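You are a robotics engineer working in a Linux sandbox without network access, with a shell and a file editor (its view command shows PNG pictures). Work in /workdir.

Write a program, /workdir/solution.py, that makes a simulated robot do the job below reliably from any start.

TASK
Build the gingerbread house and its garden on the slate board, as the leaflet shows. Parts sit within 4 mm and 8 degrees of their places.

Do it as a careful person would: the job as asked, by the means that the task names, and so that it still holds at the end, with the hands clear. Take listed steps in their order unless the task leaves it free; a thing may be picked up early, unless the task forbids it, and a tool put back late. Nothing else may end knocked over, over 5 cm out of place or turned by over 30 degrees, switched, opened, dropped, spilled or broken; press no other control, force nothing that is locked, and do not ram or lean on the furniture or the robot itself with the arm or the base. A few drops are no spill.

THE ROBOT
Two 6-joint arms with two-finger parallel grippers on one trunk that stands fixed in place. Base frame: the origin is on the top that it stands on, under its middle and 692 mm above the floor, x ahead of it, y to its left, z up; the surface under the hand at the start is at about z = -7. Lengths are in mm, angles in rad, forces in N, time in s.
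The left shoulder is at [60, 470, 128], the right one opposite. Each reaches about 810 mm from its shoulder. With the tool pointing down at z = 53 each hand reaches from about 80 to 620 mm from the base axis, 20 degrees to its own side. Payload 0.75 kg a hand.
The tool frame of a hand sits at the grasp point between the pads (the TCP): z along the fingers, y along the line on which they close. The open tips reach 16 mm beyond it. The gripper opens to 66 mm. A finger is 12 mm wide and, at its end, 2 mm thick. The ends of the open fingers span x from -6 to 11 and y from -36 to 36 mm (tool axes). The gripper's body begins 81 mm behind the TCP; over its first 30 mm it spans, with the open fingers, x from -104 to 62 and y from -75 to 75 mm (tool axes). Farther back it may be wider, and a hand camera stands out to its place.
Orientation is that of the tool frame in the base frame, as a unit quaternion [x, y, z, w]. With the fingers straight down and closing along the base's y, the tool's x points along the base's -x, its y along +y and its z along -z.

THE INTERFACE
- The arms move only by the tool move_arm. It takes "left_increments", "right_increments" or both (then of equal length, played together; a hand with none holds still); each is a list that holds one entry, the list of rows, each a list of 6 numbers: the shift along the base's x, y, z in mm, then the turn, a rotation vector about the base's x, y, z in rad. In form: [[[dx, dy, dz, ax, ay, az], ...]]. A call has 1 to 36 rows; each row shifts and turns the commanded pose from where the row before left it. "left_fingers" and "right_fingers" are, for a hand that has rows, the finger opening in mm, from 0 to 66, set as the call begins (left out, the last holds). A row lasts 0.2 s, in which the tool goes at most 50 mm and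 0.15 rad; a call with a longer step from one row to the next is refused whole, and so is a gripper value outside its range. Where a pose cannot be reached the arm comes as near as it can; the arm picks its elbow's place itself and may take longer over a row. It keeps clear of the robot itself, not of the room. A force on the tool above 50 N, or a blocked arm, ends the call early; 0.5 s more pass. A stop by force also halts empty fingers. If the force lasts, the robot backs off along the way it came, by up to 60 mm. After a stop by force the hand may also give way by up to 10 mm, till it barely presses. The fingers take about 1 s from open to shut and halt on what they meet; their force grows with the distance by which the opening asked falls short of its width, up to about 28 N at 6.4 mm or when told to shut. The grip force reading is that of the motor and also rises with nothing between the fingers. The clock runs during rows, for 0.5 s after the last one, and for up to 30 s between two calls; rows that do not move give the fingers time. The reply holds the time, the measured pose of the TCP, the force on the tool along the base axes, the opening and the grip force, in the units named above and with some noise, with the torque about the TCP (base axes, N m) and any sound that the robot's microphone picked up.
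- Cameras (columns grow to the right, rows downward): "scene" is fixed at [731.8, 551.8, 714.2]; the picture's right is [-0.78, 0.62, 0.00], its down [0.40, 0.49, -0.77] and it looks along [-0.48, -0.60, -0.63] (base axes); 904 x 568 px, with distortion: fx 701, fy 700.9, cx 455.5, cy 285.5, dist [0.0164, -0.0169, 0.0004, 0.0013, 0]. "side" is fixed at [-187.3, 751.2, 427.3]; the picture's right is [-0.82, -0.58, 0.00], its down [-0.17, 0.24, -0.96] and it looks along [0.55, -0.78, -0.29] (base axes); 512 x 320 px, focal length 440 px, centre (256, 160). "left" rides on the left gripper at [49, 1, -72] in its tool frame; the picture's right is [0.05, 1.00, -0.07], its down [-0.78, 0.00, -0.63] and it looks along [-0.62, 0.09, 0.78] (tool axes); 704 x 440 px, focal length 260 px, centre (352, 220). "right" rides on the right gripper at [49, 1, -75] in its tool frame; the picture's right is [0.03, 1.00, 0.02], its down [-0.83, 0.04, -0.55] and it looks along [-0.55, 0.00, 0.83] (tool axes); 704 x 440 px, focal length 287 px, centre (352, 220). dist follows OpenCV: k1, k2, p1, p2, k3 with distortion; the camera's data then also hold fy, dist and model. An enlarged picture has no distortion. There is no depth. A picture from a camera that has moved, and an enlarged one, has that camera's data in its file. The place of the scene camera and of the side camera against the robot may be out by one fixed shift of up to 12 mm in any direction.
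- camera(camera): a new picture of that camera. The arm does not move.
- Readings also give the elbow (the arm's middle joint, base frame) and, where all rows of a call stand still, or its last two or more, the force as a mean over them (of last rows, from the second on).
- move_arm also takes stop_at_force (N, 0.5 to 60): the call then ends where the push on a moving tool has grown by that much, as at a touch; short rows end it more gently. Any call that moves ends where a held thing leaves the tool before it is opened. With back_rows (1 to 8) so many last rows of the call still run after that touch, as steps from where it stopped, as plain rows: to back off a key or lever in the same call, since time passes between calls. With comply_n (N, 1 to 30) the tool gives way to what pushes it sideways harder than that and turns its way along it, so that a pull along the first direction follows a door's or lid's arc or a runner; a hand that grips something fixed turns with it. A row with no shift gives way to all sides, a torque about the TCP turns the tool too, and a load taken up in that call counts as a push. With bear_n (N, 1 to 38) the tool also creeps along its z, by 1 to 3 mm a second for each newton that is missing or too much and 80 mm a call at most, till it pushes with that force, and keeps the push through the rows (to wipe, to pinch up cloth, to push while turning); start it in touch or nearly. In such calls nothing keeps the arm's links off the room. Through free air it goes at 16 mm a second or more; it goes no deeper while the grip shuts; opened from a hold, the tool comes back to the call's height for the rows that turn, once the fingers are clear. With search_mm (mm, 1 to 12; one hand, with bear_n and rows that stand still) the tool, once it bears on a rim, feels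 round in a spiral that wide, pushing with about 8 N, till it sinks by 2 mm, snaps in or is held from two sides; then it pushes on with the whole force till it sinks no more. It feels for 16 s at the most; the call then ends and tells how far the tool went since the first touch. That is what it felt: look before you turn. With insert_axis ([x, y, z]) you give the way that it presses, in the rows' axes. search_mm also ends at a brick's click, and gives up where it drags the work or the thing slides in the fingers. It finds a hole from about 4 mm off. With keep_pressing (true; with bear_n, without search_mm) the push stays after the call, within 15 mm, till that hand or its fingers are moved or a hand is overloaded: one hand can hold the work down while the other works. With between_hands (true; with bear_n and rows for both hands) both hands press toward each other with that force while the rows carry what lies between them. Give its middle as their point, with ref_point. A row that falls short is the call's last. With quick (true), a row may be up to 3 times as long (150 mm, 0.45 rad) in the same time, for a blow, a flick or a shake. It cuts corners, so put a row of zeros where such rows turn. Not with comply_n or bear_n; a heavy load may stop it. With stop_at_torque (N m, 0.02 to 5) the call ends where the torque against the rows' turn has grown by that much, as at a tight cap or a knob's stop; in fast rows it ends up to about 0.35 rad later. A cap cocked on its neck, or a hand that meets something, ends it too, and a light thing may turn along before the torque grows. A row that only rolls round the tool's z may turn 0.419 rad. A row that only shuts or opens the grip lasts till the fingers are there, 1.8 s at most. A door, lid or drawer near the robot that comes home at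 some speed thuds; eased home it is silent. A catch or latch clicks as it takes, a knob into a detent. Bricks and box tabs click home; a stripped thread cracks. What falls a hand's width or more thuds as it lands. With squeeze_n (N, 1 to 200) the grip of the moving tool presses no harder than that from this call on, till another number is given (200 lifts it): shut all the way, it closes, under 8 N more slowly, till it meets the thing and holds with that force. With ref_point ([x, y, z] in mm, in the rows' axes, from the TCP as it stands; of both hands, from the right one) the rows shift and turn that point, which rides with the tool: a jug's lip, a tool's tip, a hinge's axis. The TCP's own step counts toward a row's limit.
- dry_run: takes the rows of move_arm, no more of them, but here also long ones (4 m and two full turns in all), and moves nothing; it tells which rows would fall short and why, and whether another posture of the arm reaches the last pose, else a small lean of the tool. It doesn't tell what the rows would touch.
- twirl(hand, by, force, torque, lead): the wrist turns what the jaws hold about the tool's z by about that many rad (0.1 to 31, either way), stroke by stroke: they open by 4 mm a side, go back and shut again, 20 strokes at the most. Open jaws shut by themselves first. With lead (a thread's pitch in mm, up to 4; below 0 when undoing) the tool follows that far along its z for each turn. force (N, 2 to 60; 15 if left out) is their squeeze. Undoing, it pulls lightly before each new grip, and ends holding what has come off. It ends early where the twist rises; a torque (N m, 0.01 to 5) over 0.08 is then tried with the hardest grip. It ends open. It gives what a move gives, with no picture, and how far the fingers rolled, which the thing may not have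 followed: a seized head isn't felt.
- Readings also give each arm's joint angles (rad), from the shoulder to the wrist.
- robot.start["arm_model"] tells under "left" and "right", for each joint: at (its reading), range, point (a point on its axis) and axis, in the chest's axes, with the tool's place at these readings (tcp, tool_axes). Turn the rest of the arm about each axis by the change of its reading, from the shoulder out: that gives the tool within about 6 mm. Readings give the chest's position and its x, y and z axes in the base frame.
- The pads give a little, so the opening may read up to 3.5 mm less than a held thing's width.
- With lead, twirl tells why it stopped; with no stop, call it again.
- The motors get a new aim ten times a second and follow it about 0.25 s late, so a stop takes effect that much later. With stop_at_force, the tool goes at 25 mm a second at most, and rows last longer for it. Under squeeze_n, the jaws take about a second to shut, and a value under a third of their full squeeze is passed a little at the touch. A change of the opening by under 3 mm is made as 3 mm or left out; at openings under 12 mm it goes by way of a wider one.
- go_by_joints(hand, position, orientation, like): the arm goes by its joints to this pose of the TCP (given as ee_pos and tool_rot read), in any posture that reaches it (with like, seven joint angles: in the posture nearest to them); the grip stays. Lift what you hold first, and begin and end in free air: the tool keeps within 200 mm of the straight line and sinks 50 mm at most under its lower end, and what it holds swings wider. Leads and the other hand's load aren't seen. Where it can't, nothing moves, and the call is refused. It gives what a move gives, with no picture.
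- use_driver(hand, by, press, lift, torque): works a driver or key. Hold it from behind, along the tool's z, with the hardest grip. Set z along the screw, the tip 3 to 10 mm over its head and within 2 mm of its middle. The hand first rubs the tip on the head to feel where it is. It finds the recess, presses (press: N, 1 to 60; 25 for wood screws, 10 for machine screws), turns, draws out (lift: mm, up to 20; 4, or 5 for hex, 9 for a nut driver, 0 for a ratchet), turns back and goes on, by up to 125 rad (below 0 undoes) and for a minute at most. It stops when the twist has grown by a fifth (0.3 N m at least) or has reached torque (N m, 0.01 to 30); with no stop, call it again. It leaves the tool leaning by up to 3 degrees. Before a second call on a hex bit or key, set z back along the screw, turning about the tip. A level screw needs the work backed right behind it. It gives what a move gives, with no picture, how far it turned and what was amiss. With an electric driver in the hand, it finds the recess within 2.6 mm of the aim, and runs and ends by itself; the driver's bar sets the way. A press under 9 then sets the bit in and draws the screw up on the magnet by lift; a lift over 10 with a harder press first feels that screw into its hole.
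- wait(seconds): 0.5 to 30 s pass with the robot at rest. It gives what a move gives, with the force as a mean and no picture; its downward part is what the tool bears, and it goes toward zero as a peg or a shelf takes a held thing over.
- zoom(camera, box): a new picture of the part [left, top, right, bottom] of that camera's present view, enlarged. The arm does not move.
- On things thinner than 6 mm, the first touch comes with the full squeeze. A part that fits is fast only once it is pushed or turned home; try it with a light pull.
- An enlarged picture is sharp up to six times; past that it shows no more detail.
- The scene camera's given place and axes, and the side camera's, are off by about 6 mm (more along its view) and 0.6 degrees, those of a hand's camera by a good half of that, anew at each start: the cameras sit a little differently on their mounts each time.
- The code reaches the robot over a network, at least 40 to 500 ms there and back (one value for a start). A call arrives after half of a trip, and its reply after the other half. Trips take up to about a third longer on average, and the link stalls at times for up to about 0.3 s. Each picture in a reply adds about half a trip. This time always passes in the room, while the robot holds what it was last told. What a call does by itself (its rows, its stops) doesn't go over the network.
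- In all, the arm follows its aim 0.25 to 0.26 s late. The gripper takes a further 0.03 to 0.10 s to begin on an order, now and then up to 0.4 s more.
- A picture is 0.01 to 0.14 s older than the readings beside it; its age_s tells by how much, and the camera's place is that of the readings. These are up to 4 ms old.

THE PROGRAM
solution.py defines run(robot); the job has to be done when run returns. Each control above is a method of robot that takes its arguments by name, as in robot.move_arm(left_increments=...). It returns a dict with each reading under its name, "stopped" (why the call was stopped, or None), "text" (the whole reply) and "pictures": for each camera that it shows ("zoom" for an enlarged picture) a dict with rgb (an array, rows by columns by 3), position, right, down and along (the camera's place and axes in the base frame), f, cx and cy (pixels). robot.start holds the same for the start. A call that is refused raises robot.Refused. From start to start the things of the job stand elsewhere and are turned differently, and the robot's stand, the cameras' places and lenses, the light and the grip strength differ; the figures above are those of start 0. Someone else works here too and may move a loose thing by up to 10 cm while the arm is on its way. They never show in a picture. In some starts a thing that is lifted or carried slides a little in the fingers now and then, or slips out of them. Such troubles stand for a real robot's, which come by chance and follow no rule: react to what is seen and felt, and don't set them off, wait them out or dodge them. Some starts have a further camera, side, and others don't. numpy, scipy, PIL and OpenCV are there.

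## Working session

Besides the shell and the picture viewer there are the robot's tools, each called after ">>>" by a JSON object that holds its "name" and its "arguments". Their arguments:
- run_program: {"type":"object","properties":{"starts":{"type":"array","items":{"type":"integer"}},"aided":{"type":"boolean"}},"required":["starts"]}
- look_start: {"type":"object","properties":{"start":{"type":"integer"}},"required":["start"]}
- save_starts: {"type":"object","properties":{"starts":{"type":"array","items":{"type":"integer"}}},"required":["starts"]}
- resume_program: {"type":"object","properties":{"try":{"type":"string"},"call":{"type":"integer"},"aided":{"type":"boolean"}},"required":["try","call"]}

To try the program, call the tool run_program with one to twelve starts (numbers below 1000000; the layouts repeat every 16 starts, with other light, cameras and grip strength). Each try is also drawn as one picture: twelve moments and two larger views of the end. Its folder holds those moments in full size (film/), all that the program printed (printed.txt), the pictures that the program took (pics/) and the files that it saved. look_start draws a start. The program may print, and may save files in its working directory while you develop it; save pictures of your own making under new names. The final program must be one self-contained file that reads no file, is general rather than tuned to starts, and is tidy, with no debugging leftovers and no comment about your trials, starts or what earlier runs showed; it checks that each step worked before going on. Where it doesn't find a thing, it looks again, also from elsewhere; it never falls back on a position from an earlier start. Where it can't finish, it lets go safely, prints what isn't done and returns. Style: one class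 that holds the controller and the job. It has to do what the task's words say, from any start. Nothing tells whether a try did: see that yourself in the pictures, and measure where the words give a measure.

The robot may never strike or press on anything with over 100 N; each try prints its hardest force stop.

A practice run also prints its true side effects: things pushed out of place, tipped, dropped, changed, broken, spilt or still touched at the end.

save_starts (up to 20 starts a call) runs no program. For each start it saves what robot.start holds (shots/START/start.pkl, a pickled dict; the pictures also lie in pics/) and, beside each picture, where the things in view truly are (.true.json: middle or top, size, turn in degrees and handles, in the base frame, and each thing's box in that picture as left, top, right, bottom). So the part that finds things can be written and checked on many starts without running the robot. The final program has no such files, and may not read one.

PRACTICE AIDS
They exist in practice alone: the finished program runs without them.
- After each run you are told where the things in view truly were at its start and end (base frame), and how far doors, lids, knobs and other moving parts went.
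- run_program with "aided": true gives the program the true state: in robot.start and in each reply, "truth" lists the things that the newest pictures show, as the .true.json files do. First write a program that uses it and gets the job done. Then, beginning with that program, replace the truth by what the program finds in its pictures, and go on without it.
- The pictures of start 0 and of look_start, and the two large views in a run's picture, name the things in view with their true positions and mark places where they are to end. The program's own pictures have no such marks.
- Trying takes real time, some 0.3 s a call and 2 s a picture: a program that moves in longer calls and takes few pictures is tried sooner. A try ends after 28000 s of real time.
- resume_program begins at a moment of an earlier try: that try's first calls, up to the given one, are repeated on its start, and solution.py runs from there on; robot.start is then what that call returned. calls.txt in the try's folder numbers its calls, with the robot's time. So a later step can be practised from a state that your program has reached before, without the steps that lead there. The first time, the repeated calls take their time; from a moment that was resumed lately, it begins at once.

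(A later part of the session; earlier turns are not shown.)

```bash
cd /workdir && cat src/10_math.py src/20_shapes.py
```

```text
"""Builds the gingerbread house and its garden on the slate board.

One Kalman filter holds the size of the kit, the errors of both arms and of the cameras, and the pose
of every thing. It is fed by matching the things' outlines to the pictures. Grips and paths are planned
against that model, and every part is guided into its place by sight and checked there.

Lengths are in mm and angles in rad. Poses are 4 x 4 matrices. Shapes are given at the kit's nominal
size; a biscuit's x runs along its foot, its y through its thickness and its z upwards.
"""
import itertools
from types import SimpleNamespace as Record

import cv2
import numpy as np
from scipy import ndimage
from scipy.optimize import linear_sum_assignment
from scipy.sparse.csgraph import dijkstra
from scipy.spatial import ConvexHull
from scipy.spatial.distance import cdist
from scipy.spatial.transform import Rotation

# ---------------------------------------------------------------------------------------------- poses

X, Y, Z = np.eye(3)


def length(v):
    return np.linalg.norm(v, axis=-1)


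def unit(v):
    return v / np.maximum(length(v), 1e-12)[..., None]


def dot(a, b):
    return (a * b).sum(-1)


def shift(v):
    """The pose, or stack of poses, that shifts by v."""
    v = np.asarray(v, float)
    pose = np.tile(np.eye(4), v.shape[:-1] + (1, 1))
    pose[..., :3, 3] = v
    return pose


def turn(axis, angle):
    """The pose, or stack of poses, that turns about the axis numbered 0, 1 or 2."""
    pose = np.tile(np.eye(4), np.shape(angle) + (1, 1))
    i, j = (axis + 1) % 3, (axis + 2) % 3
    pose[..., i, i] = pose[..., j, j] = np.cos(angle)
    pose[..., j, i] = np.sin(angle)
    pose[..., i, j] = -pose[..., j, i]
    return pose


def twist(v):
    """The pose, or stack of poses, of a shift and a rotation vector."""
    v = np.array(v, float)
    pose = shift(v[..., :3])
    pose[..., :3, :3] = Rotation.from_rotvec(v[..., 3:]).as_matrix()
    return pose


def step_between(a, b):
    """The shift and the rotation vector, in the outer axes, that lead from pose a to pose b."""
    rotation = Rotation.from_matrix(b[..., :3, :3] @ np.swapaxes(a[..., :3, :3], -1, -2))
    return np.concatenate([b[..., :3, 3] - a[..., :3, 3], rotation.as_rotvec()], -1)


def blend(a, b, shares):
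    """Poses on the straight way from pose a to pose b."""
    return shift(a[:3, 3]) @ twist(np.outer(shares, step_between(a, b))) @ shift(-a[:3, 3]) @ a


def inverse(pose):
    return np.linalg.inv(pose)


def carry(pose, points):
    """Points moved by a pose, or by each of a stack of poses."""
    points = np.asarray(points, float)
    if points.ndim == 1:
        return pose[..., :3, :3] @ points + pose[..., :3, 3]
    return points @ np.swapaxes(pose[..., :3, :3], -1, -2) + pose[..., None, :3, 3]


def adjoint(pose):
    """Maps a small twist in the pose's own frame to the same motion in the base frame."""
    axes = pose[:3, :3]
    out = np.zeros((6, 6))
    out[:3, :3] = out[3:, 3:] = axes
    out[:3, 3:] = np.cross(pose[:3, 3], axes.T).T
    return out


def among(thing, things):
    return any(thing is other for other in things)


def corners(low, high):
    return np.array(list(itertools.product(*zip(low, high))), float)


# ---------------------------------------------------------------------------------------------- robot

SHOULDER = np.array([60.0, 470.0, 128.1])
UPPER_ARM, FOREARM, HAND = np.array([60.0, 0.0, 300.0]), 300.0, 199.8
JOINT_AXES = (2, 1, 1, 2, 1, 2)
JOINT_LOW = np.array([-2.6, -0.65, 0.36, -2.6, 0.25, -3.0])
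JOINT_HIGH = np.array([2.6, 1.17, 2.85, 2.6, 2.14, 3.0])
PAD = np.array([4.2, 0.0, 9.0])  # the middle of the pads in the tool frame
TIP = np.array([4.2, 0.0, 16.5])  # and that of the fingertips
FINGER = np.array([[16.5, -1, 9.5, 0, 2], [-20, -13, 20, 2.5, 19], [-45, -22, 35, 4.3, 27],
                   [-72, -18, 28, 5, 28]])  # sections: z, from x, to x, from y, to y
LINK_BOXES = [(0, (-75, -75, -135), (75, 75, -45)), (0, (-45, -55, -45), (45, 55, 35)),
              (1, (-22, -35, 0), (22, 35, 300)), (1, (-22, -50, 275), (85, 50, 325)),
              (2, (-25, -38, -25), (25, 38, 320)), (4, (-38, -36, -15), (38, 36, 68)),
              (5, (-38, -20, -132), (20, 20, -97)), (5, (-16, -77, -98), (24, 77, -72)),
              (5, (-110, -23, -137), (-38, 23, -95)), (5, (24, -11, -94), (63, 11, -70))]
LINK_BALLS = np.array([(0, 0, 0, -90, 88), (0, 0, 0, 0, 63), (2, 0, 0, 0, 61)]
                      + [(1, 0, 0, z, 45) for z in (90, 160, 230, 295)]
                      + [(2, 0, 0, z, 43) for z in (60, 110, 160, 210, 255, 300)]
                      + [(5, 4, y, -85, 27) for y in range(-63, 64, 21)]
                      + [(5, 52, 0, -82, 17), (5, 35, 0, -84, 13), (5, -85, 0, -116, 37), (5, -50, 0, -120, 27),
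                         (5, -8, 0, -115, 39), (5, 0, 0, -155, 47)], float)  # link, x, y, z, radius
FIRST_MOVING, FIRST_FOREARM, FIRST_HAND = 2, 7, 13  # among those balls
MAST_FOOT, MAST_AXIS, MAST_RADIUS = np.array([10, 0, -7]), unit(np.array([-0.266, 0, 1])), 22  # between the arms
BASE_RADIUS, BASE_TOP = 112, 78  # of the drum under each shoulder
JOINT_REACH = np.array([450, 450, 350, 170, 220, 110])  # about how far a rad of each joint moves the hand
STIFFNESS = np.array([100, 105, 135, 27, 50, 20])  # of the joints, in N m a rad
SLACK = np.array([[2.2, 2, 1, 2.5, 3, 1.2], [0, 24, 8, 2, 5, 0]]) * 1e-3  # their lag from friction: bare, and by load
SAG = np.array([0, 33, 3, 13, 16, 0]) * 1e-3  # how far they sink below their command, by load
TARE = np.array([0, 0.83, 0.2, 0, 0, 0])  # what their torques read with neither friction nor touch, by load


def link_frames(q):
    """The six links' poses in the shoulder's frame, the tool last; q may be a stack."""
    q = np.asarray(q, float)
    frames = [turn(2, q[..., 0])]
    frames.append(frames[-1] @ turn(1, q[..., 1]))
    frames.append(frames[-1] @ shift(UPPER_ARM) @ turn(1, q[..., 2]))
    frames.append(frames[-1] @ shift(FOREARM * Z) @ turn(2, q[..., 3]))
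    frames.append(frames[-1] @ turn(1, q[..., 4]))
    frames.append(frames[-1] @ turn(2, q[..., 5]) @ shift(HAND * Z))
    return np.stack(frames, -3)


def solve_joints(tool):
    """Joint angles for a tool pose, or a stack of them, in the shoulder's frame."""
    wrist = tool[..., :3, 3] - HAND * tool[..., :3, 2]
    upper, crook = length(UPPER_ARM), np.arctan2(UPPER_ARM[0], UPPER_ARM[2])
    bend = np.arccos(np.clip((dot(wrist, wrist) - upper ** 2 - FOREARM ** 2) / (2 * upper * FOREARM), -1, 1))
    waist = np.arctan2(wrist[..., 1], wrist[..., 0])
    shoulder = (np.arctan2(length(wrist[..., :2]), wrist[..., 2]) - crook
                - np.arctan2(FOREARM * np.sin(bend), upper + FOREARM * np.cos(bend)))
    hand = turn(1, -shoulder - bend - crook) @ turn(2, -waist) @ tool
    return np.stack([waist, shoulder, bend + crook, np.arctan2(hand[..., 1, 2], hand[..., 0, 2]),
                     np.arccos(np.clip(hand[..., 2, 2], -1, 1)), np.arctan2(hand[..., 2, 1], -hand[..., 2, 0])], -1)


def joint_room(q):
    """How far the joints are from their nearest limit, or the gripper's housing from the forearm."""
    housing = JOINT_HIGH[4] - 0.36 * np.clip((np.abs(q[..., 5]) - 1.8) / 0.7, 0, 1) - q[..., 4]
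    return np.minimum(np.minimum(q - JOINT_LOW, JOINT_HIGH - q).min(-1), housing)


def joint_loads(q):
    """The share of its greatest gravity torque that each joint bears."""
    frames = link_frames(q)
    weight = carry(frames[..., 5, :, :], (-12, 0, -110))
    return np.stack([-np.cross(frames[..., i, :3, axis], weight - frames[..., i, :3, 3])[..., 2] / reach
                     for i, (axis, reach) in enumerate(zip(JOINT_AXES, (600, 600, 350, 90, 90, 90)))], -1)


def joint_slack(q):
    return SLACK[0] + SLACK[1] * np.abs(joint_loads(q))


def arm_balls(links, hand):
    """The centres and radii of balls that fill an arm, for a stack of its links' poses and its hand's own balls."""
    frames = links[:, LINK_BALLS[:, 0].astype(int)]
    centres = (frames[..., :3, :3] @ LINK_BALLS[:, 1:4, None])[..., 0] + frames[..., :3, 3]
    radii = np.r_[LINK_BALLS[:, 4], hand.reshape(-1, *hand.shape[-2:])[0, :, 3]]
    return np.concatenate([centres, carry(links[:, 5], hand[..., :3])], 1), radii


def mast_distance(points):
    return length(np.cross(points - MAST_FOOT, MAST_AXIS)) - MAST_RADIUS


def base_distance(points):
    aside = np.hypot(points[..., 0] - SHOULDER[0], np.abs(points[..., 1]) - SHOULDER[1]) - BASE_RADIUS
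    return np.hypot(np.maximum(aside, 0), np.maximum(points[..., 2] - BASE_TOP, 0))


def hull_planes(points):
    return np.unique(ConvexHull(points).equations.round(6), axis=0)


def finger_solids(side):
    """The bounding planes of the two convex pieces of a shut finger."""
    sections = [[(x, side * y, z) for x in (x0, x1) for y in (y0, y1)] for z, x0, x1, y0, y1 in FINGER]
    return [hull_planes(np.concatenate(sections[:2])), hull_planes(np.concatenate(sections[1:]))]


def finger_balls(gap):
    """Balls (x, y, z, radius) that fill both fingers at this opening, in the tool frame."""
    balls = []
    for z in (15.3, 12.5, 9, 4, -2, -10, -20, -33, -47, -62):
        x0, x1, y0, y1 = (np.interp(-z, -FINGER[:, 0], column) for column in FINGER.T[1:])
        radius = (y1 - y0) / 2
        for x, side in itertools.product(np.linspace(x0 + 0.8 * radius, x1 - 0.8 * radius, 2 + (z > 0)), (-1, 1)):
            balls.append((x, side * (gap + y0 + y1) / 2, z, radius))
    return np.array(balls)


LINK_SOLIDS = [(link, hull_planes(corners(low, high))) for link, low, high in LINK_BOXES]
FINGER_SOLIDS = [(side, planes) for side in (-1, 1) for planes in finger_solids(side)]


def crosses(planes, start, ends, margin):
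    """Whether the lines from start to the ends run into a convex solid that is grown by the margin."""
    outside = planes[:, :3] @ start + planes[:, 3] - margin
    rate = planes[:, :3] @ (ends - start).T + 1e-12
    at = -outside[:, None] / rate
    enter, leave = np.where(rate < 0, at, -np.inf).max(0), np.where(rate > 0, at, np.inf).min(0)
    return (enter < leave) & (enter > 0) & (enter < 1)


# --------------------------------------------------------------------------------------------- shapes

TABLE, GINGER, WOOD, CLIP, SLATE, SUGAR = range(6)
THICK, SLAB, CLIP_HEIGHT, RACK_FLOOR, RACK_TOP, CANDY_RADIUS = 6.0, 10.0, 9.0, 14.0, 28.0, 6.0
FIELD_RIM, FIELD_GRAIN = 40, 2  # a prism's distance field reaches this far and has so many cells a mm


def prism(polygon, thick, stuff, frame=np.eye(4), bevel=0.4, spacing=2.0):
    """A polygon in x and z, drawn out along y. Each edge sample holds its place, its direction and the
    normals of the two faces that meet there."""
    polygon = np.array(polygon, float)
    if cv2.contourArea(polygon.astype(np.float32), True) < 0:
        polygon = polygon[::-1]
    vertices = np.insert(polygon, 1, 0, axis=1)
    sides = np.roll(vertices, -1, 0) - vertices
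    normals = np.cross(Y, unit(sides))

    def shares(span):
        count = max(1, int(span / spacing))
        return (np.arange(count) + 0.5) / count

    edges = []
    for i, (vertex, side) in enumerate(zip(vertices, sides)):
        edges += [(vertex + side * share + face * thick / 2, unit(side), normals[i], face)
                  for face in (-Y, Y) for share in shares(length(side))]
        if normals[i - 1] @ unit(side) < -0.1:
            edges += [(vertex + Y * thick * (share - 0.5), Y, normals[i - 1], normals[i]) for share in shares(thick)]
    edges = np.array(edges) @ frame[:3, :3].T
    edges[:, 0] += frame[:3, 3]
    low, high = vertices.min(0) - Y * thick / 2, vertices.max(0) + Y * thick / 2
    field = None
    if len(polygon) != 4:
        xs, zs = (np.arange(low[i] - FIELD_RIM, high[i] + FIELD_RIM, 1 / FIELD_GRAIN) for i in (0, 2))
        contour = polygon.astype(np.float32)
        field = -np.array([[cv2.pointPolygonTest(contour, (x, z), True) for z in zs] for x in xs])
    return Record(edges=edges, low=low, high=high, field=field, back=inverse(frame), stuff=stuff, bevel=bevel)


def block(middle, size, stuff, frame=np.eye(4), **finish):
    x, z = size[0] / 2, size[2] / 2
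    return prism([(-x, -z), (x, -z), (x, z), (-x, z)], size[1], stuff, frame @ shift(middle), **finish)


def polygon_distance(solid, points):
    """The signed distance from a prism's polygon, for points in the prism's own frame."""
    beyond = np.maximum(solid.low - points, points - solid.high)[..., ::2]
    if solid.field is None:
        return length(np.maximum(beyond, 0)) + np.minimum(beyond.max(-1), 0)
    cells = np.rint((points - solid.low + FIELD_RIM)[..., ::2] * FIELD_GRAIN).astype(int)
    cells = np.clip(cells, 0, np.array(solid.field.shape) - 1)
    mapped = solid.field[cells[..., 0], cells[..., 1]]
    return np.sign(mapped) * np.hypot(mapped, length(np.maximum(beyond - FIELD_RIM, 0)))


def shape_distance(shape, points, reach=FIELD_RIM):
    """The signed distance of points from a shape; beyond the reach, that from its box."""
    out = length(np.maximum(np.maximum(shape.low - points, points - shape.high), 0))
    near = out < reach
    if near.any():
        points, best = points[near], np.inf
        for solid in shape.bulk:
            local = carry(solid.back, points)
            flat, across = polygon_distance(solid, local), np.abs(local[:, 1]) - solid.high[1]
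            outside = np.hypot(np.maximum(flat, 0), np.maximum(across, 0))
            best = np.minimum(best, outside + np.minimum(np.maximum(flat, across), 0))
        out[near] = best
    return out


def box_span(low, high, start, rays):
    """Which rays meet a box, and at what multiples of themselves they enter and leave it."""
    rays = rays.T + 1e-12
    a, b = (low - start)[:, None] / rays, (high - start)[:, None] / rays
    enter, leave = np.minimum(a, b).max(0), np.maximum(a, b).min(0)
    met = np.flatnonzero((enter < leave) & (leave > 0))
    return met, enter[met], leave[met]


def shape_hits(shape, start, rays):
    """At what multiple of itself each ray first meets a shape, and the stuff that it meets."""
    first, stuff = np.full(len(rays), np.inf), np.full(len(rays), TABLE)
    near = box_span(shape.low, shape.high, start, rays)[0]
    for solid in shape.solids if len(near) else ():
        origin, local = carry(solid.back, start), rays[near] @ solid.back[:3, :3].T
        met, enter, leave = box_span(solid.low, solid.high, origin, local)
        if len(met) and solid.field is not None:
            at = enter[:, None] + (leave - enter)[:, None] * np.linspace(0, 1, 16)
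            inside = polygon_distance(solid, origin + at[..., None] * local[met, None]) < 0
            enter = np.where(inside, at, np.inf).min(1)
        closer = enter < first[near[met]]
        first[near[met][closer]], stuff[near[met][closer]] = enter[closer], solid.stuff
    return first, stuff


def make_shape(solids, bulk=None, **more):
    """A rigid set of prisms; bulk is a coarser set that is used for clearances."""
    counts = [len(solid.edges) for solid in solids]
    box = np.concatenate([carry(inverse(solid.back), corners(solid.low, solid.high)) for solid in solids])
    return Record(solids=solids, bulk=bulk or solids, low=box.min(0), high=box.max(0),
                  middle=(box.min(0) + box.max(0)) / 2, edges=np.concatenate([solid.edges for solid in solids]),
                  stuff=np.repeat([solid.stuff for solid in solids], counts),
                  bevel=np.repeat([solid.bevel for solid in solids], counts), **more)


def rim_balls(polygon, radius, spacing):
    """Balls (x, y, z, radius) along a polygon in x and z."""
    points = np.concatenate([np.linspace(a, b, int(length(b - a) / spacing) + 1, endpoint=False)
                             for a, b in zip(polygon, np.roll(polygon, -1, 0))])
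    return np.insert(points, (1, 2), (0, radius), axis=1)


def biscuit(half, holds, pinches=()):
    """A biscuit from the right half of its outline. Holds are the spots (x, z) fit for the pads on its faces;
    pinches are the lines (x, z, slant in degrees, length) across which it can be taken by its edges."""
    polygon = np.array(half + [(-x, z) for x, z in half[::-1] if x > 0], float)
    hull = polygon[ConvexHull(polygon).vertices]
    return make_shape([prism(polygon, THICK, GINGER)], holds=holds + [(-x, z) for x, z in holds if x > 0],
                      pinches=[*pinches] + [(-x, z, -slant, width) for x, z, slant, width in pinches if x > 0],
                      rim=rim_balls(hull - THICK / 2 * unit(hull - hull.mean(0)), THICK / 2, 13))


def slot(x, mouth, end):
    """The outline of a chamfered slot, from its left lip to its right one."""
    lip = mouth + 2.2 * np.sign(end - mouth)
    return [(x - 5.5, mouth), (x - 3.9, lip), (x - 3.9, end), (x + 3.9, end), (x + 3.9, lip), (x + 5.5, mouth)]


def rack_shape(width, pitch, contents, gap=7.6):
    slots = (np.arange(len(contents)) - (len(contents) - 1) / 2) * pitch
    end = slots[-1] + 14
    solids = [block((0, 0, RACK_FLOOR / 2), (width, 2 * end, RACK_FLOOR), WOOD, spacing=5, bevel=1.0)]
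    for y0, y1 in zip(np.r_[-end, slots + gap / 2], np.r_[slots - gap / 2, end]):
        solids.append(block((0, (y0 + y1) / 2, (RACK_FLOOR + RACK_TOP) / 2), (width, y1 - y0, RACK_TOP - RACK_FLOOR),
                            WOOD, spacing=5, bevel=1.0))
    return make_shape(solids, [block((0, 0, RACK_TOP / 2), (width, 2 * end, RACK_TOP), WOOD, spacing=50)],
                      slots=slots, contents=contents)


def standing(x, y, quarter=0):
    return shift((x, y, SLAB)) @ turn(2, quarter * np.pi / 2)


def sloping(side):
    return standing(0, 40, side) @ shift(135 * Z) @ turn(0, -np.pi / 4) @ shift((0, -3.8, -88.6))


# The leaflet's steps: each part's kind, its place on the board, and how high above that place its foot
# meets a clip or a slot on the way down.
LEAFLET = [
    [("toadstool", standing(-42, -62), (9,))] + [("fence", standing(x, -108), (9,)) for x in (-68, 68)],
    [("lower tree half", standing(x, -52), (9,)) for x in (-110, 110)],
    [("upper tree half", standing(x, -52, 1), (84, 42)) for x in (-110, 110)],
    [("side wall", standing(x, 40, 1), (9,)) for x in (-48, 48)],
    [("gable", standing(0, y), (80, 40)) for y in (-12, 92)],
    [("roof panel", sloping(side), ()) for side in (-1, 1)],
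    [("candy stick", standing(0, 40, 1) @ shift(136.2 * Z), ())],
]
# Poses against their places at which parts may be let go where the fingers have no room to follow them home.
RELEASES = {"upper tree half": shift(np.outer((0, 9, 15, 18), Z)),
            "roof panel": shift(Z) @ turn(0, np.radians([1, 5, 8, 11, 14])),
            "candy stick": shift(np.outer((1, 2.5, 4, 5.5), Z)),
            "table": shift(np.outer((0, 3, 7, 12), Z))}
# The middles of the leaflet's prints, on its card.
PRINTS = [(x, 0, z) for x in (-153, -51, 51, 153) for z in (122, 214)] + [(-102, 0, 45), (102, 0, 45)]
CLIPPED = {"toadstool": 14.4, "fence": 40.4, "lower tree half": 28.4, "side wall": 70.4}  # middle to clip's end


def board_shape():
    slab = block((0, 0, SLAB / 2), (300, 250, SLAB), SLATE, spacing=6, bevel=1.5)
    solids, bulk, clips = [slab], [slab], []
    for (kind, place, _), half_turn in itertools.product(itertools.chain(*LEAFLET), (0, np.pi)):
        if kind in CLIPPED:
            frame = place @ turn(2, half_turn) @ shift((CLIPPED[kind], 0, CLIP_HEIGHT / 2))
            bars = [((2.9, 0, 0), (5.8, 19.9))] + [((-2.75, y, 0), (16.9, 6.6)) for y in (-6.75, 6.75)]
            solids += [block(at, size + (CLIP_HEIGHT,), CLIP, frame, spacing=4, bevel=2.5) for at, size in bars]
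            bulk.append(block((-2.75, 0, 0), (16.9, 20, CLIP_HEIGHT), CLIP, frame, spacing=50))
            clips.append(carry(frame, (-2, 0, 1.5)))
    return make_shape(solids, bulk, clips=np.array(clips))


def leaflet_shape(lean, size):
    depth, height = 300 * size * np.sin(lean), 300 * size * np.cos(lean)
    profile = [(-4, 0), (150 * size, 0), (depth - 4, height)]
    return make_shape([prism(profile, 424 * size, TABLE, turn(2, np.pi / 2), spacing=12)])


def kit_shapes():
    tree = [(28, 0), (28, 11), (15, 35), (23, 35), (11, 60), (18, 60), (9, 84)]
    cap = [(21 * np.cos(a), 26 + 21 * np.sin(a)) for a in np.arange(4) * np.pi / 8] + [(0, 47)]
    ring = [(CANDY_RADIUS * np.cos(a), CANDY_RADIUS * (1 + np.sin(a))) for a in np.arange(16) * np.pi / 8]
    candy = prism(ring, 130, SUGAR, turn(2, np.pi / 2), bevel=0)
    tiers = [(0, 5.5, 90, 56), (0, 35, 90, 46), (0, 60, 90, 36)]
    return {
        "fence": biscuit([(40, 0), (40, 32), (33, 40), (26, 32), (26, 26), (18, 26), (18, 32), (11, 40), (4, 32),
                          (4, 26)], [(11, 26.5), (32, 26.5)], [(11, 20, 0, 40), (33, 20, 0, 40), (33, 32.5, 90, 14)]),
        "toadstool": biscuit([(14, 0), (14, 11), (10, 11), (7, 26)] + cap, [(0, 35), (11, 35)],
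                             [(0, 26.5, 90, 42), (0, 5.5, 90, 28), (0, 23.5, 0, 47)]),
        "lower tree half": biscuit(tree + slot(0, 84, 42)[:2:-1], [(9.5, 66), (11, 43), (16, 12), (23, 5)],
                                   tiers + [(11, 60, 90, 14)]),
        "upper tree half": biscuit(slot(0, 0, 42)[3:] + tree, [(0, 79), (12, 67), (16, 42), (16, 12), (23, 5)],
                                   tiers + [(16, 6.5, 90, 24)]),
        "side wall": biscuit([(70, 0), (70, 80)] + slot(52, 80, 40)[::-1],
                             [(0, 59), (0, 64), (34, 62), (63, 66), (58, 30)], [(63, 47, 90, 14), (63, 70, 90, 14)]),
        "gable": biscuit(slot(48, 0, 40) + [(65, 0), (65, 60), (77.8, 72.8), (70.7, 79.9), (62.9, 72.1), (0, 135)],
                         [(0, 112), (20, 94), (44, 70), (53, 52)],
                         [(58.5, 12, 90, 13), (58.5, 32, 90, 13), (72.5, 74.6, -45, 10)]),
        "roof panel": biscuit([(70, 0), (70, 88)], [(0, 71), (0, 80), (30, 80), (58, 77), (64.5, 62), (60, 44)]),
        "candy stick": make_shape([candy], holds=[(x, 9.5) for x in (0, 15, 30, 50)], pinches=[],
                                  rim=np.array([(x, 0, CANDY_RADIUS, CANDY_RADIUS) for x in range(-60, 61, 10)])),
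        "board": board_shape(),
        "leaflet": leaflet_shape(0.4, 1),
        "stick rest": make_shape([block((0, 0, 11), (90, 28, 22), TABLE, spacing=5)]),
        "wide rack": rack_shape(150, 43, 2 * ["side wall", "roof panel", "gable"]),
        "narrow rack": rack_shape(100, 40, ["toadstool"] + 2 * ["fence", "lower tree half", "upper tree half"]),
    }
```

```bash
cd /workdir && cat src/30_image.py src/40_state.py
```

```text
# ------------------------------------------------------------------------------------------- pictures

WARMER, COOLER, BRIGHTER, DARKER, UNLIKE, LIT, NO_CUE = range(7)  # how the inside of an outline stands out
CUES = np.full((6, 6), NO_CUE)  # by the stuff inside and the stuff behind
CUES[GINGER, [TABLE, WOOD, CLIP, SLATE]] = CUES[WOOD, [TABLE, CLIP, SLATE]] = WARMER
CUES[CLIP, GINGER], CUES[CLIP, SLATE], CUES[SLATE, TABLE], CUES[SUGAR, :SUGAR] = COOLER, BRIGHTER, DARKER, UNLIKE


def camera_pose(data):
    pose = shift(data["position"])
    pose[:3, :3] = Rotation.from_matrix(np.array([data["right"], data["down"], data["along"]]).T).as_matrix()
    return pose


def tones(rgb):
    """The warmth, lightness and redness of colours, each in units of a clear contrast."""
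    red, green, blue = np.moveaxis(np.log(rgb + 8), -1, 0)
    lightness = np.log(rgb[..., 0] + rgb[..., 1] + rgb[..., 2] + 45)
    return np.stack([(red - blue) / 0.9 + (red - green) / 0.22, lightness / 0.45, (red + blue - 2 * green) / 0.4], -1)


def project(picture, points):
    """The pixels and the depths of points in the base frame."""
    local = carry(inverse(picture.pose), points)
    return local[..., :2] / np.maximum(local[..., 2:], 1) * picture.f + picture.centre, local[..., 2]


def pixel_rays(picture, stride):
    """A grid of pixels over the picture, and a list of their rays in the camera's frame."""
    pixels = np.stack(np.meshgrid(*(np.arange(0, n + stride, stride) for n in picture.size)), -1)
    return pixels, np.insert((pixels - picture.centre) / picture.f, 2, 1, axis=-1).reshape(-1, 3)


def in_frame(picture, pixels, depth, rim=5):
    return (depth > 15) & (pixels >= rim).all(-1) & (pixels < picture.size - 1 - rim).all(-1)


def pick(image, pixels):
    """The image's values at the nearest pixels."""
    columns = np.clip(pixels[..., 0] + 0.5, 0, image.shape[1] - 1).astype(np.int32)
    rows = np.clip(pixels[..., 1] + 0.5, 0, image.shape[0] - 1).astype(np.int32)
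    return image[rows, columns]


def edge_candidates(picture, pixels, normals, cues, reach):
    """Looks along each normal for edges: their offsets in pixels, and how well each fits the cue."""
    offsets = np.arange(-np.ceil(reach) - 3, np.ceil(reach) + 3.1, 0.5)
    profile = 0
    for aside in (-1.5, 0, 1.5):
        at = (pixels + aside * normals[:, ::-1] * (-1, 1))[:, None] + offsets[:, None] * normals[:, None]
        profile = profile + cv2.remap(picture.rgb, at.astype(np.float32), None, cv2.INTER_LINEAR,
                                      borderMode=cv2.BORDER_REPLICATE) / 3
    slope = length(profile[:, 7:-3] - profile[:, 3:-7])
    before, here, after = slope[:, :-2], slope[:, 1:-1], slope[:, 2:]
    peak = (here > before) & (here >= after)
    where = offsets[6:-6] + 0.25 * peak * (before - after) / np.minimum(before - 2 * here + after, -1e-6)
    shades = tones(profile)
    warm, lit, red = np.moveaxis(shades[:, 2:-10] - shades[:, 10:-2], -1, 0)
    sugar = np.maximum(red, lit)
    fit = np.choose(cues[:, None], [warm, -warm, lit + np.minimum(warm + 1.5, 0), -lit, sugar, 2 * lit])
    return where, np.clip(fit, 0, 1) ** 2 * peak * np.clip(here / 9, 0, 1)


def contrast(picture, inner, outer, cues):
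    """How well the colours at pairs of pixels inside and outside an outline fit its cues, up to 1."""
    warm, lit, red = np.moveaxis(np.float32(pick(picture.tones, inner)) - pick(picture.tones, outer), -1, 0)
    fit = warm * np.array([1, -1, 0, 0, 0, 0])[cues] + lit * np.array([0, 0, 1, -1, 0, 1.3])[cues]
    if (cues == UNLIKE).any():
        fit = np.where(cues == UNLIKE, np.maximum(red, lit), fit)
    return np.clip(fit, -0.3, 1)


def balanced(picture):
    """The picture's colours as multiples of the pale table top's."""
    few = picture.rgb[::6, ::6].reshape(-1, 3)
    darkest = few.min(1)
    return (picture.rgb + 8) / (np.median(few[darkest > 0.6 * np.percentile(darkest, 92)], axis=0) + 8)


def brownness(picture, least):
    """From 0 to 1: how surely each pixel is brown by at least that much."""
    red, green, blue = np.moveaxis(np.log(balanced(picture)), -1, 0)
    return np.clip(np.minimum((red - blue - least) / 0.15 + 0.5, (green - blue) / 0.1), 0, 1) * (red > green)


def stripiness(picture):
    """From 0 to 1: how surely each pixel lies among red stripes with white ones between them."""
    red, green, blue = np.moveaxis(np.log(balanced(picture)), -1, 0)
    is_red = ((red - green > 0.3) & (green - blue < 0.8 * (red - green)) & (red > -0.9)).astype(np.uint8)
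    between = cv2.morphologyEx(is_red, cv2.MORPH_CLOSE, np.ones((19, 19))) > is_red
    is_white = between & (np.minimum(green, blue) > -0.5)
    shares = [cv2.GaussianBlur(mask.astype(np.float32), (0, 0), 3) for mask in (is_red, is_white)]
    return np.clip(np.minimum(*shares) / 0.1, 0, 1)


def bare_patches(picture):
    """Labels the wide, smooth patches that have about the table's colour; all else gets 0."""
    colour = np.log(cv2.GaussianBlur(balanced(picture), (0, 0), 0.7))
    red, green, blue = np.moveaxis(colour, -1, 0)
    slope = np.hypot(cv2.Sobel(colour, -1, 1, 0), cv2.Sobel(colour, -1, 0, 1)).max(-1) / 8
    slack = 0.07 + 0.25 * np.maximum(-green, 0)
    plain = (np.abs(red - green) < slack) & (np.abs(blue - green) < slack) & (green > -0.9) & (green < 0.4)
    plain = cv2.erode((plain & (slope < 0.028)).astype(np.uint8), np.ones((5, 5)))
    _, labels, stats, _ = cv2.connectedComponentsWithStats(plain, connectivity=4)
    return ndimage.maximum_filter(labels * (stats[labels, cv2.CC_STAT_AREA] > 2500), 7)


MAP_LOW, MAP_HIGH = np.array([-60.0, -640.0]), np.array([760.0, 640.0])  # the part of the table that is searched


def map_points(cell, z):
    """A level grid of points over the table, indexed by x and y."""
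    xs, ys = (np.arange(low, high, cell) for low, high in zip(MAP_LOW, MAP_HIGH))
    return np.stack(np.broadcast_arrays(xs[:, None], ys[None], z), -1)


def oblong(half):
    """The function that gives the signed distance of points (x, y) from an oblong with these half sides."""
    return lambda points: (np.abs(points) - half).max(-1)


def match_clips(picture, clips, height):
    """Finds the pattern of the board's white clips. Gives the indices of those seen, their pixels, and
    the board's place and turn as complex numbers; or None."""
    cell = 2.0
    pixels, depth = project(picture, map_points(cell, height))
    seen = in_frame(picture, pixels, depth, 1)
    pale = np.log(cv2.remap(picture.rgb.min(-1), pixels.astype(np.float32), None, cv2.INTER_LINEAR) + 10)
    pale[~seen] = pale.max()
    ground = cv2.morphologyEx(pale, cv2.MORPH_OPEN, np.ones((15, 15)))
    slate = (ground < np.percentile(pale[seen], 80) - 0.6) & (pick(brownness(picture, 0.4), pixels) < 0.5)
    _, _, stats, middles = cv2.connectedComponentsWithStats(((pale - ground > 0.75) & seen).astype(np.uint8))
    middles = middles[(stats[:, 4] > 25) & (stats[:, 2:4].max(1) < 22) & (stats[:, 2:4].min(1) > 5)]
    middles = middles[pick(cv2.blur(slate.astype(np.float32), (25, 25)), middles) > 0.6][:60]
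    if len(middles) < 6:
        return None
    blobs = (middles[:, ::-1] * cell + MAP_LOW) @ (1, 1j)
    model = clips[:, :2] @ (1, 1j)
    a, b = np.nonzero(np.triu(np.abs(model[:, None] - model) > 70))
    c, d = np.nonzero(np.abs(blobs[:, None] - blobs) > 50)
    factors = (blobs[d] - blobs[c])[:, None] / (model[b] - model[a])
    i, j = np.nonzero(np.abs(np.log(np.abs(factors))) < 0.22)
    if not len(i):
        return None
    factors, places = factors[i, j], blobs[c[i]] - factors[i, j] * model[a[j]]
    misses = np.min([np.abs(places[:, None] + factors[:, None] * model - blob) for blob in blobs], 0)
    best = np.argmax(np.exp(-0.5 * (misses / 6) ** 2).sum(1))
    found = np.flatnonzero(misses[best] < 11)
    if len(found) < 7:
        return None
    nearest = blobs[np.abs((places[best] + factors[best] * model[found])[:, None] - blobs).argmin(1)]
    spots = project(picture, np.c_[nearest.real, nearest.imag, np.full(len(found), height)])[0]
    return Record(picture=picture, found=found, pixels=spots, place=places[best], factor=factors[best])


# ---------------------------------------------------------------------------------------- the builder

# How a thing may sit, as shifts along and turns about its own axes: the standard deviations of its pose, and how
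# far it is searched for when it seems to have been displaced.
ON_TABLE = np.array([(2, 2, 0.2, 0.001, 0.001, 0.016), (40, 40, 0, 0, 0, 0.25)])
IN_SLOT = np.array([(1.5, 0.4, 0.2, 0.015, 0.003, 0.006), (25, 1, 1, 0.13, 0.02, 0.02)])
IN_HAND = np.array([(2, 0.6, 2, 0.005, 0.035, 0.005), (14, 0, 14, 0, 0.3, 0)])
IN_PLACE = np.array([(0.8, 0.5, 0.6, 0.015, 0.006, 0.01), (8, 5, 9, 0.17, 0.1, 0.08)])
LYING = np.array([(3, 3, 0.2, 0, 0.002, 0.04), (20, 20, 0, 0, 0, 0.2)])
PROPPED = np.array([(3, 3, 2, 0, 0.04, 0.04), (15, 12, 7, 0, 0.18, 0.15)])
FALLEN = np.array([(2, 2, 2, 0.04, 0.04, 0.04), (12, 8, 12, 0.2, 0.2, 0.15)])
SLIPPED = np.array([(3, 0.6, 3, 0.008, 0.06, 0.008), (20, 0, 20, 0, 0.9, 0)])
NUDGED = np.array([0.7, 0.7, 0, 0, 0, 0.004])
# How a fallen biscuit may have tilted about its foot and spun in its own plane, in degrees.
TUMBLES = [(tilt, 0) for tilt in (-105, -90, -55, -30, 0, 30, 55, 90, 105)] + [(-35, 90), (0, 90), (35, 90)]
SLANTS = np.radians([0, -25, 25, -40, 40, -55, 55])  # of the fingers against a loose part that they can't meet squarely
ROOM_CELL, TALLEST = 8.0, 260.0  # the cells of the map of other things, and how tall those may be
BERTH = 16.0  # the clearance that is kept on long ways
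OPENING, STANDOFF = 18.0, 42.0  # the fingers' opening round a part, and from how far they come to it
SQUEEZE, TOUCH = 14.0, 4.0  # the grip on a part, and the downward force that counts as a touch
TOLERATED = 0.85  # the share of the allowed misfit beyond which a part is seated afresh
WIDE, EMPTY = 66.0, 2.5  # the fingers' opening for looking, and the one under which they hold nothing
PATIENCE = 24  # how many troubles are put up with; one that calls for a new survey counts three times
JOINT_NOISE = np.array([0.7, 0.7, 0.7, 1.0, 1.0, 1.0]) * 1e-3
CAMERA_ERRORS = np.array([6, 6, 9, 0.012, 0.012, 0.012])
ARM_ERRORS = np.r_[[0.045] * 6,  # the joints' zeros
                   0, 0.012, 0.008, 0.005, 0.005, 0,  # their give under the arm's weight
                   4, 4, 4, 0.008, 0.008, 0,  # the place of the shoulder
                   3.5, 3.5, 3.5, 0.006, 0.006, 0.006,  # the seat of the hand's camera
                   JOINT_NOISE]  # what the joints' readings miss just now
# The left hand's stations for looking over the table: x, y, z, and its heading, lean and roll in degrees.
STATIONS = [(300, 200, 310, 0, 0, 0), (190, 220, 320, 100, 28, 0), (280, 240, 320, 55, 25, 10),
            (370, 380, 330, 0, -28, 0), (290, 150, 330, -5, -28, 0), (190, 210, 310, -10, 8, -12),
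            (310, 210, 310, -90, 12, 0), (330, 210, 320, -150, 25, -15), (310, 330, 320, -185, 38, 0)]


class Builder:
    """The controller and the job."""

    def __init__(self, robot):
        self.robot = robot
        self.random = np.random.default_rng(0)
        self.shapes = kit_shapes()
        self.state, self.covariance = np.array([1.0, -6.0]), np.diag([0.04, 8.0]) ** 2
        self.cameras = {}
        self.arms = [self.make_arm("left", 1), self.make_arm("right", -1)]
        for name, data in robot.start["pictures"].items():
            arm = next((arm for arm in self.arms if arm.name == name), None)
            self.cameras[name] = Record(
                name=name, arm=arm, f=data["f"], centre=np.array([data["cx"], data["cy"]]),
                size=np.array(data["rgb"].shape[1::-1]),
                mount=(inverse(self.as_read(arm, arm.q)) if arm else np.eye(4)) @ camera_pose(data),
                index=arm.index[18:24] if arm else self.add_states(CAMERA_ERRORS), sound=bool(arm))
        self.things = []  # those whose places are known
        self.room, self.rooms, self.surveyed, self.reviewed = None, [], False, False
        self.board, self.candy, self.leaflet, self.rest, self.trial = map(
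            self.add_thing, ("board", "candy stick", "leaflet", "stick rest", "fence"))
        self.racks = [self.add_thing("wide rack"), self.add_thing("narrow rack")]
        for rack in self.racks:
            rack.stock, rack.studied = [self.add_thing(kind) for kind in rack.shape.contents], False
        self.parts = self.racks[0].stock + self.racks[1].stock + [self.candy]
        self.places = [Record(step=step, kind=kind, on=self.board, pose=pose, gates=gates, play=IN_PLACE)
                       for step, entries in enumerate(LEAFLET) for kind, pose, gates in entries]

    def make_arm(self, name, side):
        arm = Record(name=name, side=side, shoulder=shift(SHOULDER * (1, side, 1)), held=None,
                     index=self.add_states(ARM_ERRORS), lead_doubt=100.0, claim=np.zeros((0, 6)))
        self.read(arm, self.robot.start)
        arm.command = shift(self.as_read(arm, arm.q)[:3, 3]) @ turn(1, np.pi)
        arm.lead = step_between(self.aim(arm, arm.q, 0), arm.command)
        return arm

    def read(self, arm, reply):
        mirror = np.array([-arm.side, 1, 1, -arm.side, 1, -arm.side])
        arm.q = np.delete(reply[arm.name + "_joint angles"], 2) * mirror
        arm.gap = reply[arm.name + "_finger_gap"]
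        frames = link_frames(arm.q)
        axes = frames[range(6), :3, JOINT_AXES]
        torques = (np.cross(axes, frames[3, :3, 3] - frames[:, :3, 3]) @ reply[arm.name + "_ft_force"] / 1000
                   + axes @ reply[arm.name + "_wrist_torque"])
        arm.effort = (TARE * joint_loads(arm.q) - torques) / STIFFNESS  # how far each motor pulls ahead of its joint

    def other(self, arm):
        return self.arms[arm is self.arms[0]]

    # ------------------------------------------------------------------------------- the filter's state

    @property
    def scale(self):
        return self.state[0]

    @property
    def table(self):
        return self.state[1]

    def add_states(self, deviations):
        index = len(self.state) + np.arange(len(deviations))
        self.state = np.pad(self.state, (0, len(index)))
        self.covariance = np.pad(self.covariance, (0, len(index)))
        self.loosen(index, deviations)
        return index

    def loosen(self, index, deviations):
        self.covariance[index, index] += np.square(deviations)

    def forget(self, index, deviations):
        self.state[index] = self.covariance[index] = self.covariance[:, index] = 0
        self.loosen(index, deviations)

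    def add_thing(self, kind):
        return Record(kind=kind, shape=self.shapes[kind], index=self.add_states(np.zeros(6)), on=None, arm=None,
                      place=None, astray=False, shown=0, matched=0.0)

    def put(self, thing, pose, play, on=None, arm=None, pivot=np.zeros(3)):
        """Takes the thing to be at this pose, riding on another thing, in a hand or on the table."""
        self.remove(thing)
        self.things.append(thing)
        thing.on, thing.arm, thing.pivot, thing.play, thing.missed = on, arm, pivot, play, False
        thing.seat = inverse(self.carrier_pose(thing)) @ pose @ shift(pivot)
        if on:
            thing.seat[:3, 3] /= self.scale
        if arm:
            arm.held = thing
        self.forget(thing.index, play[0])

    def remove(self, thing):
        """Takes the thing's whereabouts to be unknown."""
        self.things = [other for other in self.things if other is not thing]
        if thing.arm:
            thing.arm.held = None
        thing.on = thing.arm = thing.place = None

    def lose(self, part):
        """Notes where the part was last known to be, and that it has to be searched for."""
        part.trace, self.surveyed = self.pose(part), False
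        self.remove(part)

    def riders(self, thing):
        return [other for other in self.things if other.on is thing]

    def as_read(self, arm, q):
        """The tool's pose as the robot itself reckons it from these joint readings."""
        return arm.shoulder @ link_frames(q)[..., 5, :, :]

    def joint_errors(self, arm, q):
        errors = self.state[arm.index]
        return errors[:6] + errors[6:12] * joint_loads(q) + errors[24:]

    def arm_base(self, arm):
        return arm.shoulder @ twist(self.state[arm.index[12:18]])

    def links(self, arm, q):
        """Where the links truly are at these joint readings."""
        return self.arm_base(arm) @ link_frames(q + self.joint_errors(arm, q))

    def tool(self, arm):
        return self.links(arm, arm.q)[5]

    def joints_for(self, arm, tool):
        """The joint readings at which the tool truly has this pose, or these poses."""
        q = solve_joints(inverse(self.arm_base(arm)) @ tool)
        return q - self.joint_errors(arm, q - self.state[arm.index[:6]])

    def carrier_pose(self, thing):
        return self.pose(thing.on) if thing.on else self.tool(thing.arm) if thing.arm else shift(self.table * Z)

    def sized(self, pose):
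        """A pose whose place is given at the kit's nominal size, at its true size."""
        return shift(pose[:3, 3] * (self.scale - 1)) @ pose

    def pose(self, thing):
        seat = self.sized(thing.seat) if thing.on else thing.seat
        return self.carrier_pose(thing) @ seat @ twist(self.state[thing.index]) @ shift(-thing.pivot)

    def model(self, thing):
        """Maps the thing's nominal shape into the base frame."""
        return self.pose(thing) * (self.scale, self.scale, self.scale, 1)

    def middle(self, thing):
        return carry(self.model(thing), thing.shape.middle)

    def distances(self, thing, points):
        """How far points in the base frame are from the thing."""
        return shape_distance(thing.shape, carry(inverse(self.model(thing)), points))

    def lens_pose(self, camera, q=None):
        base = self.links(camera.arm, camera.arm.q if q is None else q)[5] if camera.arm else np.eye(4)
        return base @ camera.mount @ twist(self.state[camera.index])

    def tool_motion(self, arm, q):
        """How the tool moves with each entry of the state: six rows of a twist and one of growth."""
        links = self.links(arm, q)
        axes = links[range(6), :3, JOINT_AXES]
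        joints = np.r_[np.cross(links[:, :3, 3], axes).T, axes.T]
        motion = np.zeros((7, len(self.state)))
        motion[:6, arm.index] = np.c_[joints, joints * joint_loads(q), adjoint(self.arm_base(arm)),
                                      np.zeros((6, 6)), joints]
        return motion

    def lens_motion(self, picture):
        camera = picture.camera
        motion = self.tool_motion(camera.arm, picture.q) if camera.arm else np.zeros((7, len(self.state)))
        motion[:6, camera.index] = adjoint(picture.pose)
        return motion

    def thing_motion(self, thing):
        pose = self.pose(thing)
        if thing.on:
            motion = self.thing_motion(thing.on)
        else:
            motion = self.tool_motion(thing.arm, thing.arm.q) if thing.arm else np.zeros((7, len(self.state)))
            motion[2, 1] = not thing.arm
            motion[[0, 1, 2, 6], 0] = np.r_[-pose[:3, 3], 1] / self.scale
        motion[:6, thing.index] = adjoint(pose @ shift(thing.pivot))
        return motion

    def correct(self, prior, tracks):
        """One Kalman step from the prior state; gives the new state and its covariance."""
        information, pull = np.zeros_like(self.covariance), np.zeros_like(prior)
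        for track in tracks:
            weighted = track.rows.T * track.weights
            gathered = weighted @ track.rows @ track.motion
            information += track.motion.T @ gathered
            pull += track.motion.T @ (weighted @ track.offsets + gathered @ (track.state - prior))
        covariance = np.linalg.solve(np.eye(len(prior)) + self.covariance @ information, self.covariance)
        return prior + covariance @ pull, (covariance + covariance.T) / 2
```

```bash
cd /workdir && cat src/50_see.py
```

```text
    # ------------------------------------------------------------------------------------------ seeing

    def snap(self, name, points=None, rim=25):
        """A picture from a camera, enlarged onto the points if any are given; None if it can't see them."""
        camera = self.cameras[name]
        pose = self.lens_pose(camera)
        low, high = np.zeros(2), camera.size
        if points is not None:
            pixels, depth = project(Record(pose=pose, f=camera.f, centre=camera.centre), points)
            if not in_frame(camera, pixels, depth).any():
                return None
            half = np.maximum(np.ptp(pixels, axis=0) / 2 + rim * camera.f / max(depth.mean(), 50), camera.size / 12)
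            half = camera.size * min((half / camera.size).max(), 0.5)
            middle = np.clip((pixels.min(0) + pixels.max(0)) / 2, half, camera.size - half)
            low, high = middle - half, middle + half
        data = self.robot.zoom(camera=name, box=[int(round(v)) for v in (*low, *high)])["pictures"]["zoom"]
        return self.develop(camera, data)

    def develop(self, camera, data):
        rgb = cv2.GaussianBlur(np.asarray(data["rgb"], np.float32), (0, 0), 0.7)
        return Record(camera=camera, rgb=rgb, tones=np.float16(tones(rgb)), f=data["f"],
                      centre=np.array([data["cx"], data["cy"]]) - 0.5, size=np.array(rgb.shape[1::-1]),
                      q=camera.arm.q if camera.arm else None, stands=self.stands(), pose=self.lens_pose(camera))

    def locate(self, pictures):
        """Brings the poses from which the pictures were taken up to date with the state."""
        for picture in pictures:
            picture.pose = self.lens_pose(picture.camera, picture.q)

    def stands(self):
        return [(arm, arm.q, arm.gap) for arm in self.arms]

    def behind_robot(self, eye, points, stands):
        """Which of the points the arms hide from the eye."""
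        hidden = np.zeros(len(points), bool)
        for arm, q, gap in stands:
            back = inverse(self.links(arm, q))
            eyes, ends = carry(back, eye), carry(back, points)
            own = length(eyes[5]) < 110
            for link, planes in LINK_SOLIDS[:5] if own else LINK_SOLIDS:
                hidden |= crosses(planes, eyes[link], ends[link], 5)
            for side, planes in FINGER_SOLIDS:
                aside = Y * side * gap / 2
                hidden |= crosses(planes, eyes[5] - aside, ends[5] - aside, 1.2 if own else 2.5)
        return hidden

    def first_hits(self, eye, points):
        """How far behind each point the eye's ray meets a thing (below 0: before it), and its stuff."""
        first, stuff = np.full(len(points), np.inf), np.full(len(points), TABLE)
        for thing in self.things:
            back = inverse(self.model(thing))
            at, met = shape_hits(thing.shape, carry(back, eye), (points - eye) @ back[:3, :3].T)
            first, stuff = np.minimum(at, first), np.where(at < first, met, stuff)
        return (first - 1) * length(points - eye), stuff

    def edge_points(self, thing, eye, samples):
        """Where these samples of the thing's edges show from the eye, and their normals across the view.
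        A normal leads out of the thing, or at a crease away from the face that looks upwards."""
        model = self.model(thing)
        point, along, first, second = np.moveaxis(thing.shape.edges[samples] @ model[:3, :3].T / self.scale, 1, 0)
        point = point * self.scale + model[:3, 3]
        view = unit(point - eye)
        crease = dot(first, view) * dot(second, view) > 0
        outward = np.where(crease[:, None], np.sign(first - second)[:, 2:] * (second - first), first + second)
        normal = unit(np.cross(along, view))
        normal *= np.sign(dot(normal, outward))[:, None]
        corner = (first + second) / (1 + dot(first, second))[:, None]
        bulge = np.where(crease[:, None], unit(corner), normal) - corner
        return point + thing.shape.bevel[samples, None] * self.scale * bulge, normal

    def outlines(self, picture, things, most=140):
        """For each of the things, the samples of its edges that should stand out in the picture."""
        eye, drafts = picture.pose[:3, 3], []
        for thing in things:
            model = self.model(thing)
            point, along, first, second = np.moveaxis(thing.shape.edges, 1, 0)
            view, up = unit(point - carry(inverse(model), eye)), unit(model[2, :3])
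            shown = np.array([dot(first, view), dot(second, view)])
            rise = np.array([first @ up, second @ up])
            lit = ((rise > 0.6) & (shown < -0.25)).any(0) & np.isin(thing.shape.stuff, (GINGER, WOOD))
            crease = lit & (shown < -0.2).all(0) & (rise.min(0) < 0.3)
            pixels, depth = project(picture, carry(model, point))
            samples = np.flatnonzero(((shown[0] * shown[1] < 0) | crease) & (np.abs(dot(along, view)) < 0.95)
                                     & in_frame(picture, pixels, depth) & (depth < 2.2 * picture.f))
            limit = most * (2 + 3 * (len(thing.shape.solids) > 1))
            if len(samples) > limit:
                samples = samples[np.linspace(0, len(samples) - 1, limit).astype(int)]
            if len(samples):
                drafts.append((thing, samples, crease[samples], lit[samples], *self.edge_points(thing, eye, samples)))
        if not drafts:
            return []
        beside = np.concatenate([point + 1.2 * normal * ~crease[:, None] for _, _, crease, _, point, normal in drafts])
        gaps, stuffs = self.first_hits(eye, beside)
        gaps[self.behind_robot(eye, beside, picture.stands)] = -np.inf
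        cuts, found = np.cumsum([len(draft[1]) for draft in drafts])[:-1], []
        for draft, gap, behind in zip(drafts, np.split(gaps, cuts), np.split(stuffs, cuts)):
            thing, samples, crease, lit, point, normal = draft
            stuff = thing.shape.stuff[samples]
            step = crease | (lit & (behind == stuff) & (gap > 3))
            cues = np.where(step, LIT, CUES[stuff, behind])
            kept = (cues != NO_CUE) & (gap > np.where(stuff == CLIP, 2, -2))
            if kept.sum() >= 4:
                found.append(Record(thing=thing, picture=picture, samples=samples[kept], cues=cues[kept],
                                    points=point[kept], normals=normal[kept]))
        return found

    def linearise(self, track):
        """Works out how the track's points move across their normals, in pixels, as the state changes."""
        picture = track.picture
        track.pixels, depth = project(picture, track.points)
        flat = (track.normals @ picture.pose[:3, :3])[:, :2]
        track.across, track.grain = unit(flat), picture.f / depth
        gain = track.normals * (track.grain / length(flat))[:, None]
        track.rows = np.c_[gain, np.cross(track.points, gain), dot(gain, track.points)]
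        track.motion = self.thing_motion(track.thing) - self.lens_motion(picture)
        track.state = self.state

    def fuse(self, pictures, things):
        """Fits the state to the things' outlines in the pictures. Each thing is left with the count of its
        edge samples that should show and the share that did; things that don't match are left out."""
        self.locate(pictures)
        tracks = [track for picture in pictures for track in self.outlines(picture, things)]
        prior = self.state
        for thing in things:
            thing.shown, thing.matched = 0, 0.0
        while tracks:
            covariance = self.settle_tracks(pictures, tracks)
            for thing in things:
                hits = [track.hits for track in tracks if track.thing is thing]
                if hits:
                    thing.shown, thing.matched = sum(map(len, hits)), np.concatenate(hits).mean()
            for picture in pictures:
                hits = [track.hits for track in tracks if track.picture is picture]
                picture.matched = np.concatenate([[0]] + hits).mean()
            sound = [track for track in tracks if track.picture.camera.arm or track.picture.matched > 0.55]
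            if len(sound) == len(tracks):
                sound = [track for track in tracks if track.thing.matched > 0.4]
            if len(sound) == len(tracks):
                self.covariance = covariance
                break
            tracks, self.state = sound, prior
        self.locate(pictures)
        return tracks

    def settle_tracks(self, pictures, tracks):
        """Draws the outlines onto the edges near them, with an ever narrower reach."""
        prior = self.state
        for breadths in np.geomspace(1.3, 0.06, 9).reshape(3, 3):
            self.locate(pictures)
            for track in tracks:
                self.gather_edges(track, breadths[0])
            for breadth in breadths:
                for track in tracks:
                    self.weigh_edges(track, breadth)
                self.state, covariance = self.correct(prior, tracks)
        return covariance

    def gather_edges(self, track, breadth):
        """Collects the picture's edges near the track, as far out as the doubt about its place calls for."""
        track.points, track.normals = self.edge_points(track.thing, track.picture.pose[:3, 3], track.samples)
        self.linearise(track)
        doubt = track.motion @ self.covariance @ track.motion.T
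        track.doubt = np.minimum(np.sqrt(np.abs(dot(track.rows @ doubt, track.rows))), 16)
        track.noise = np.hypot(0.45, 0.15 * track.grain)
        reach = (2.2 * breadth * track.doubt + 3 * track.noise).max() + 1
        track.where, track.fit = edge_candidates(track.picture, track.pixels, track.across, track.cues, reach)

    def weigh_edges(self, track, breadth):
        """Lets those edges vote, by their nearness, for the offset of each of the track's points."""
        width = np.hypot(1.5 * track.noise, breadth * track.doubt)
        expected = track.rows @ (track.motion @ (self.state - track.state))
        votes = track.fit * np.exp(-0.5 * ((track.where - expected[:, None]) / width[:, None]) ** 2)
        total = votes.sum(1)
        track.offsets, track.hits = dot(votes, track.where) / (total + 1e-12), total > 0.12
        track.weights = total / (total + 0.15) * (1.5 / width) ** 2 / (1 + len(total) / 40)

    def outline_scores(self, tracks, motions, width):
        """For each rigid motion of the tracks' outlines, the summed contrast across them."""
        total = np.zeros(len(motions))
        for track in tracks:
            picture = track.picture
            reach = np.maximum(width, 1.3 * length(track.points - picture.pose[:3, 3]) / picture.f)[:, None]
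            lens = np.c_[np.eye(3)[:, :2] * picture.f, np.r_[picture.centre, 1]] @ inverse(picture.pose)[:3]
            views = (lens @ motions).astype(np.float32).reshape(-1, 4)
            pixels = []
            for points in (track.points - reach * track.normals, track.points + reach * track.normals):
                seen = (views @ np.c_[points, np.ones(len(points))].T.astype(np.float32)).reshape(len(motions), 3, -1)
                pixels.append(np.moveaxis(seen[:, :2] / np.maximum(seen[:, 2:], 1), 1, -1))
            total += contrast(picture, *pixels, track.cues).sum(1)
        return total

    def search(self, things, pictures, frame, spread, count=1200):
        """The rigid motion of the things, within about this spread along and about the frame's axes, that
        lays their outlines best on the pictures; and the mean contrast there."""
        tracks = [track for picture in pictures for track in self.outlines(picture, things, 25 + 60 // len(things))]
        if not tracks:
            return np.eye(4), 0.0
        tries = self.random.uniform(-1, 1, (count, 6))
        tries *= np.abs(tries) * spread
        tries[0] = 0
        for width, share in ((3.0, 0.15), (2.2, 0.08), (1.5, 0.04), (1.0, 0.02), (0.7, 0)):
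            scores = self.outline_scores(tracks, frame @ twist(tries) @ inverse(frame), width)
            best = tries[np.argsort(-scores)[:10]]
            tries = np.r_[best, np.repeat(best, 18, 0) + self.random.normal(size=(180, 6)) * spread * share]
        return frame @ twist(best[0]) @ inverse(frame), scores.max() / sum(len(track.cues) for track in tracks)
```

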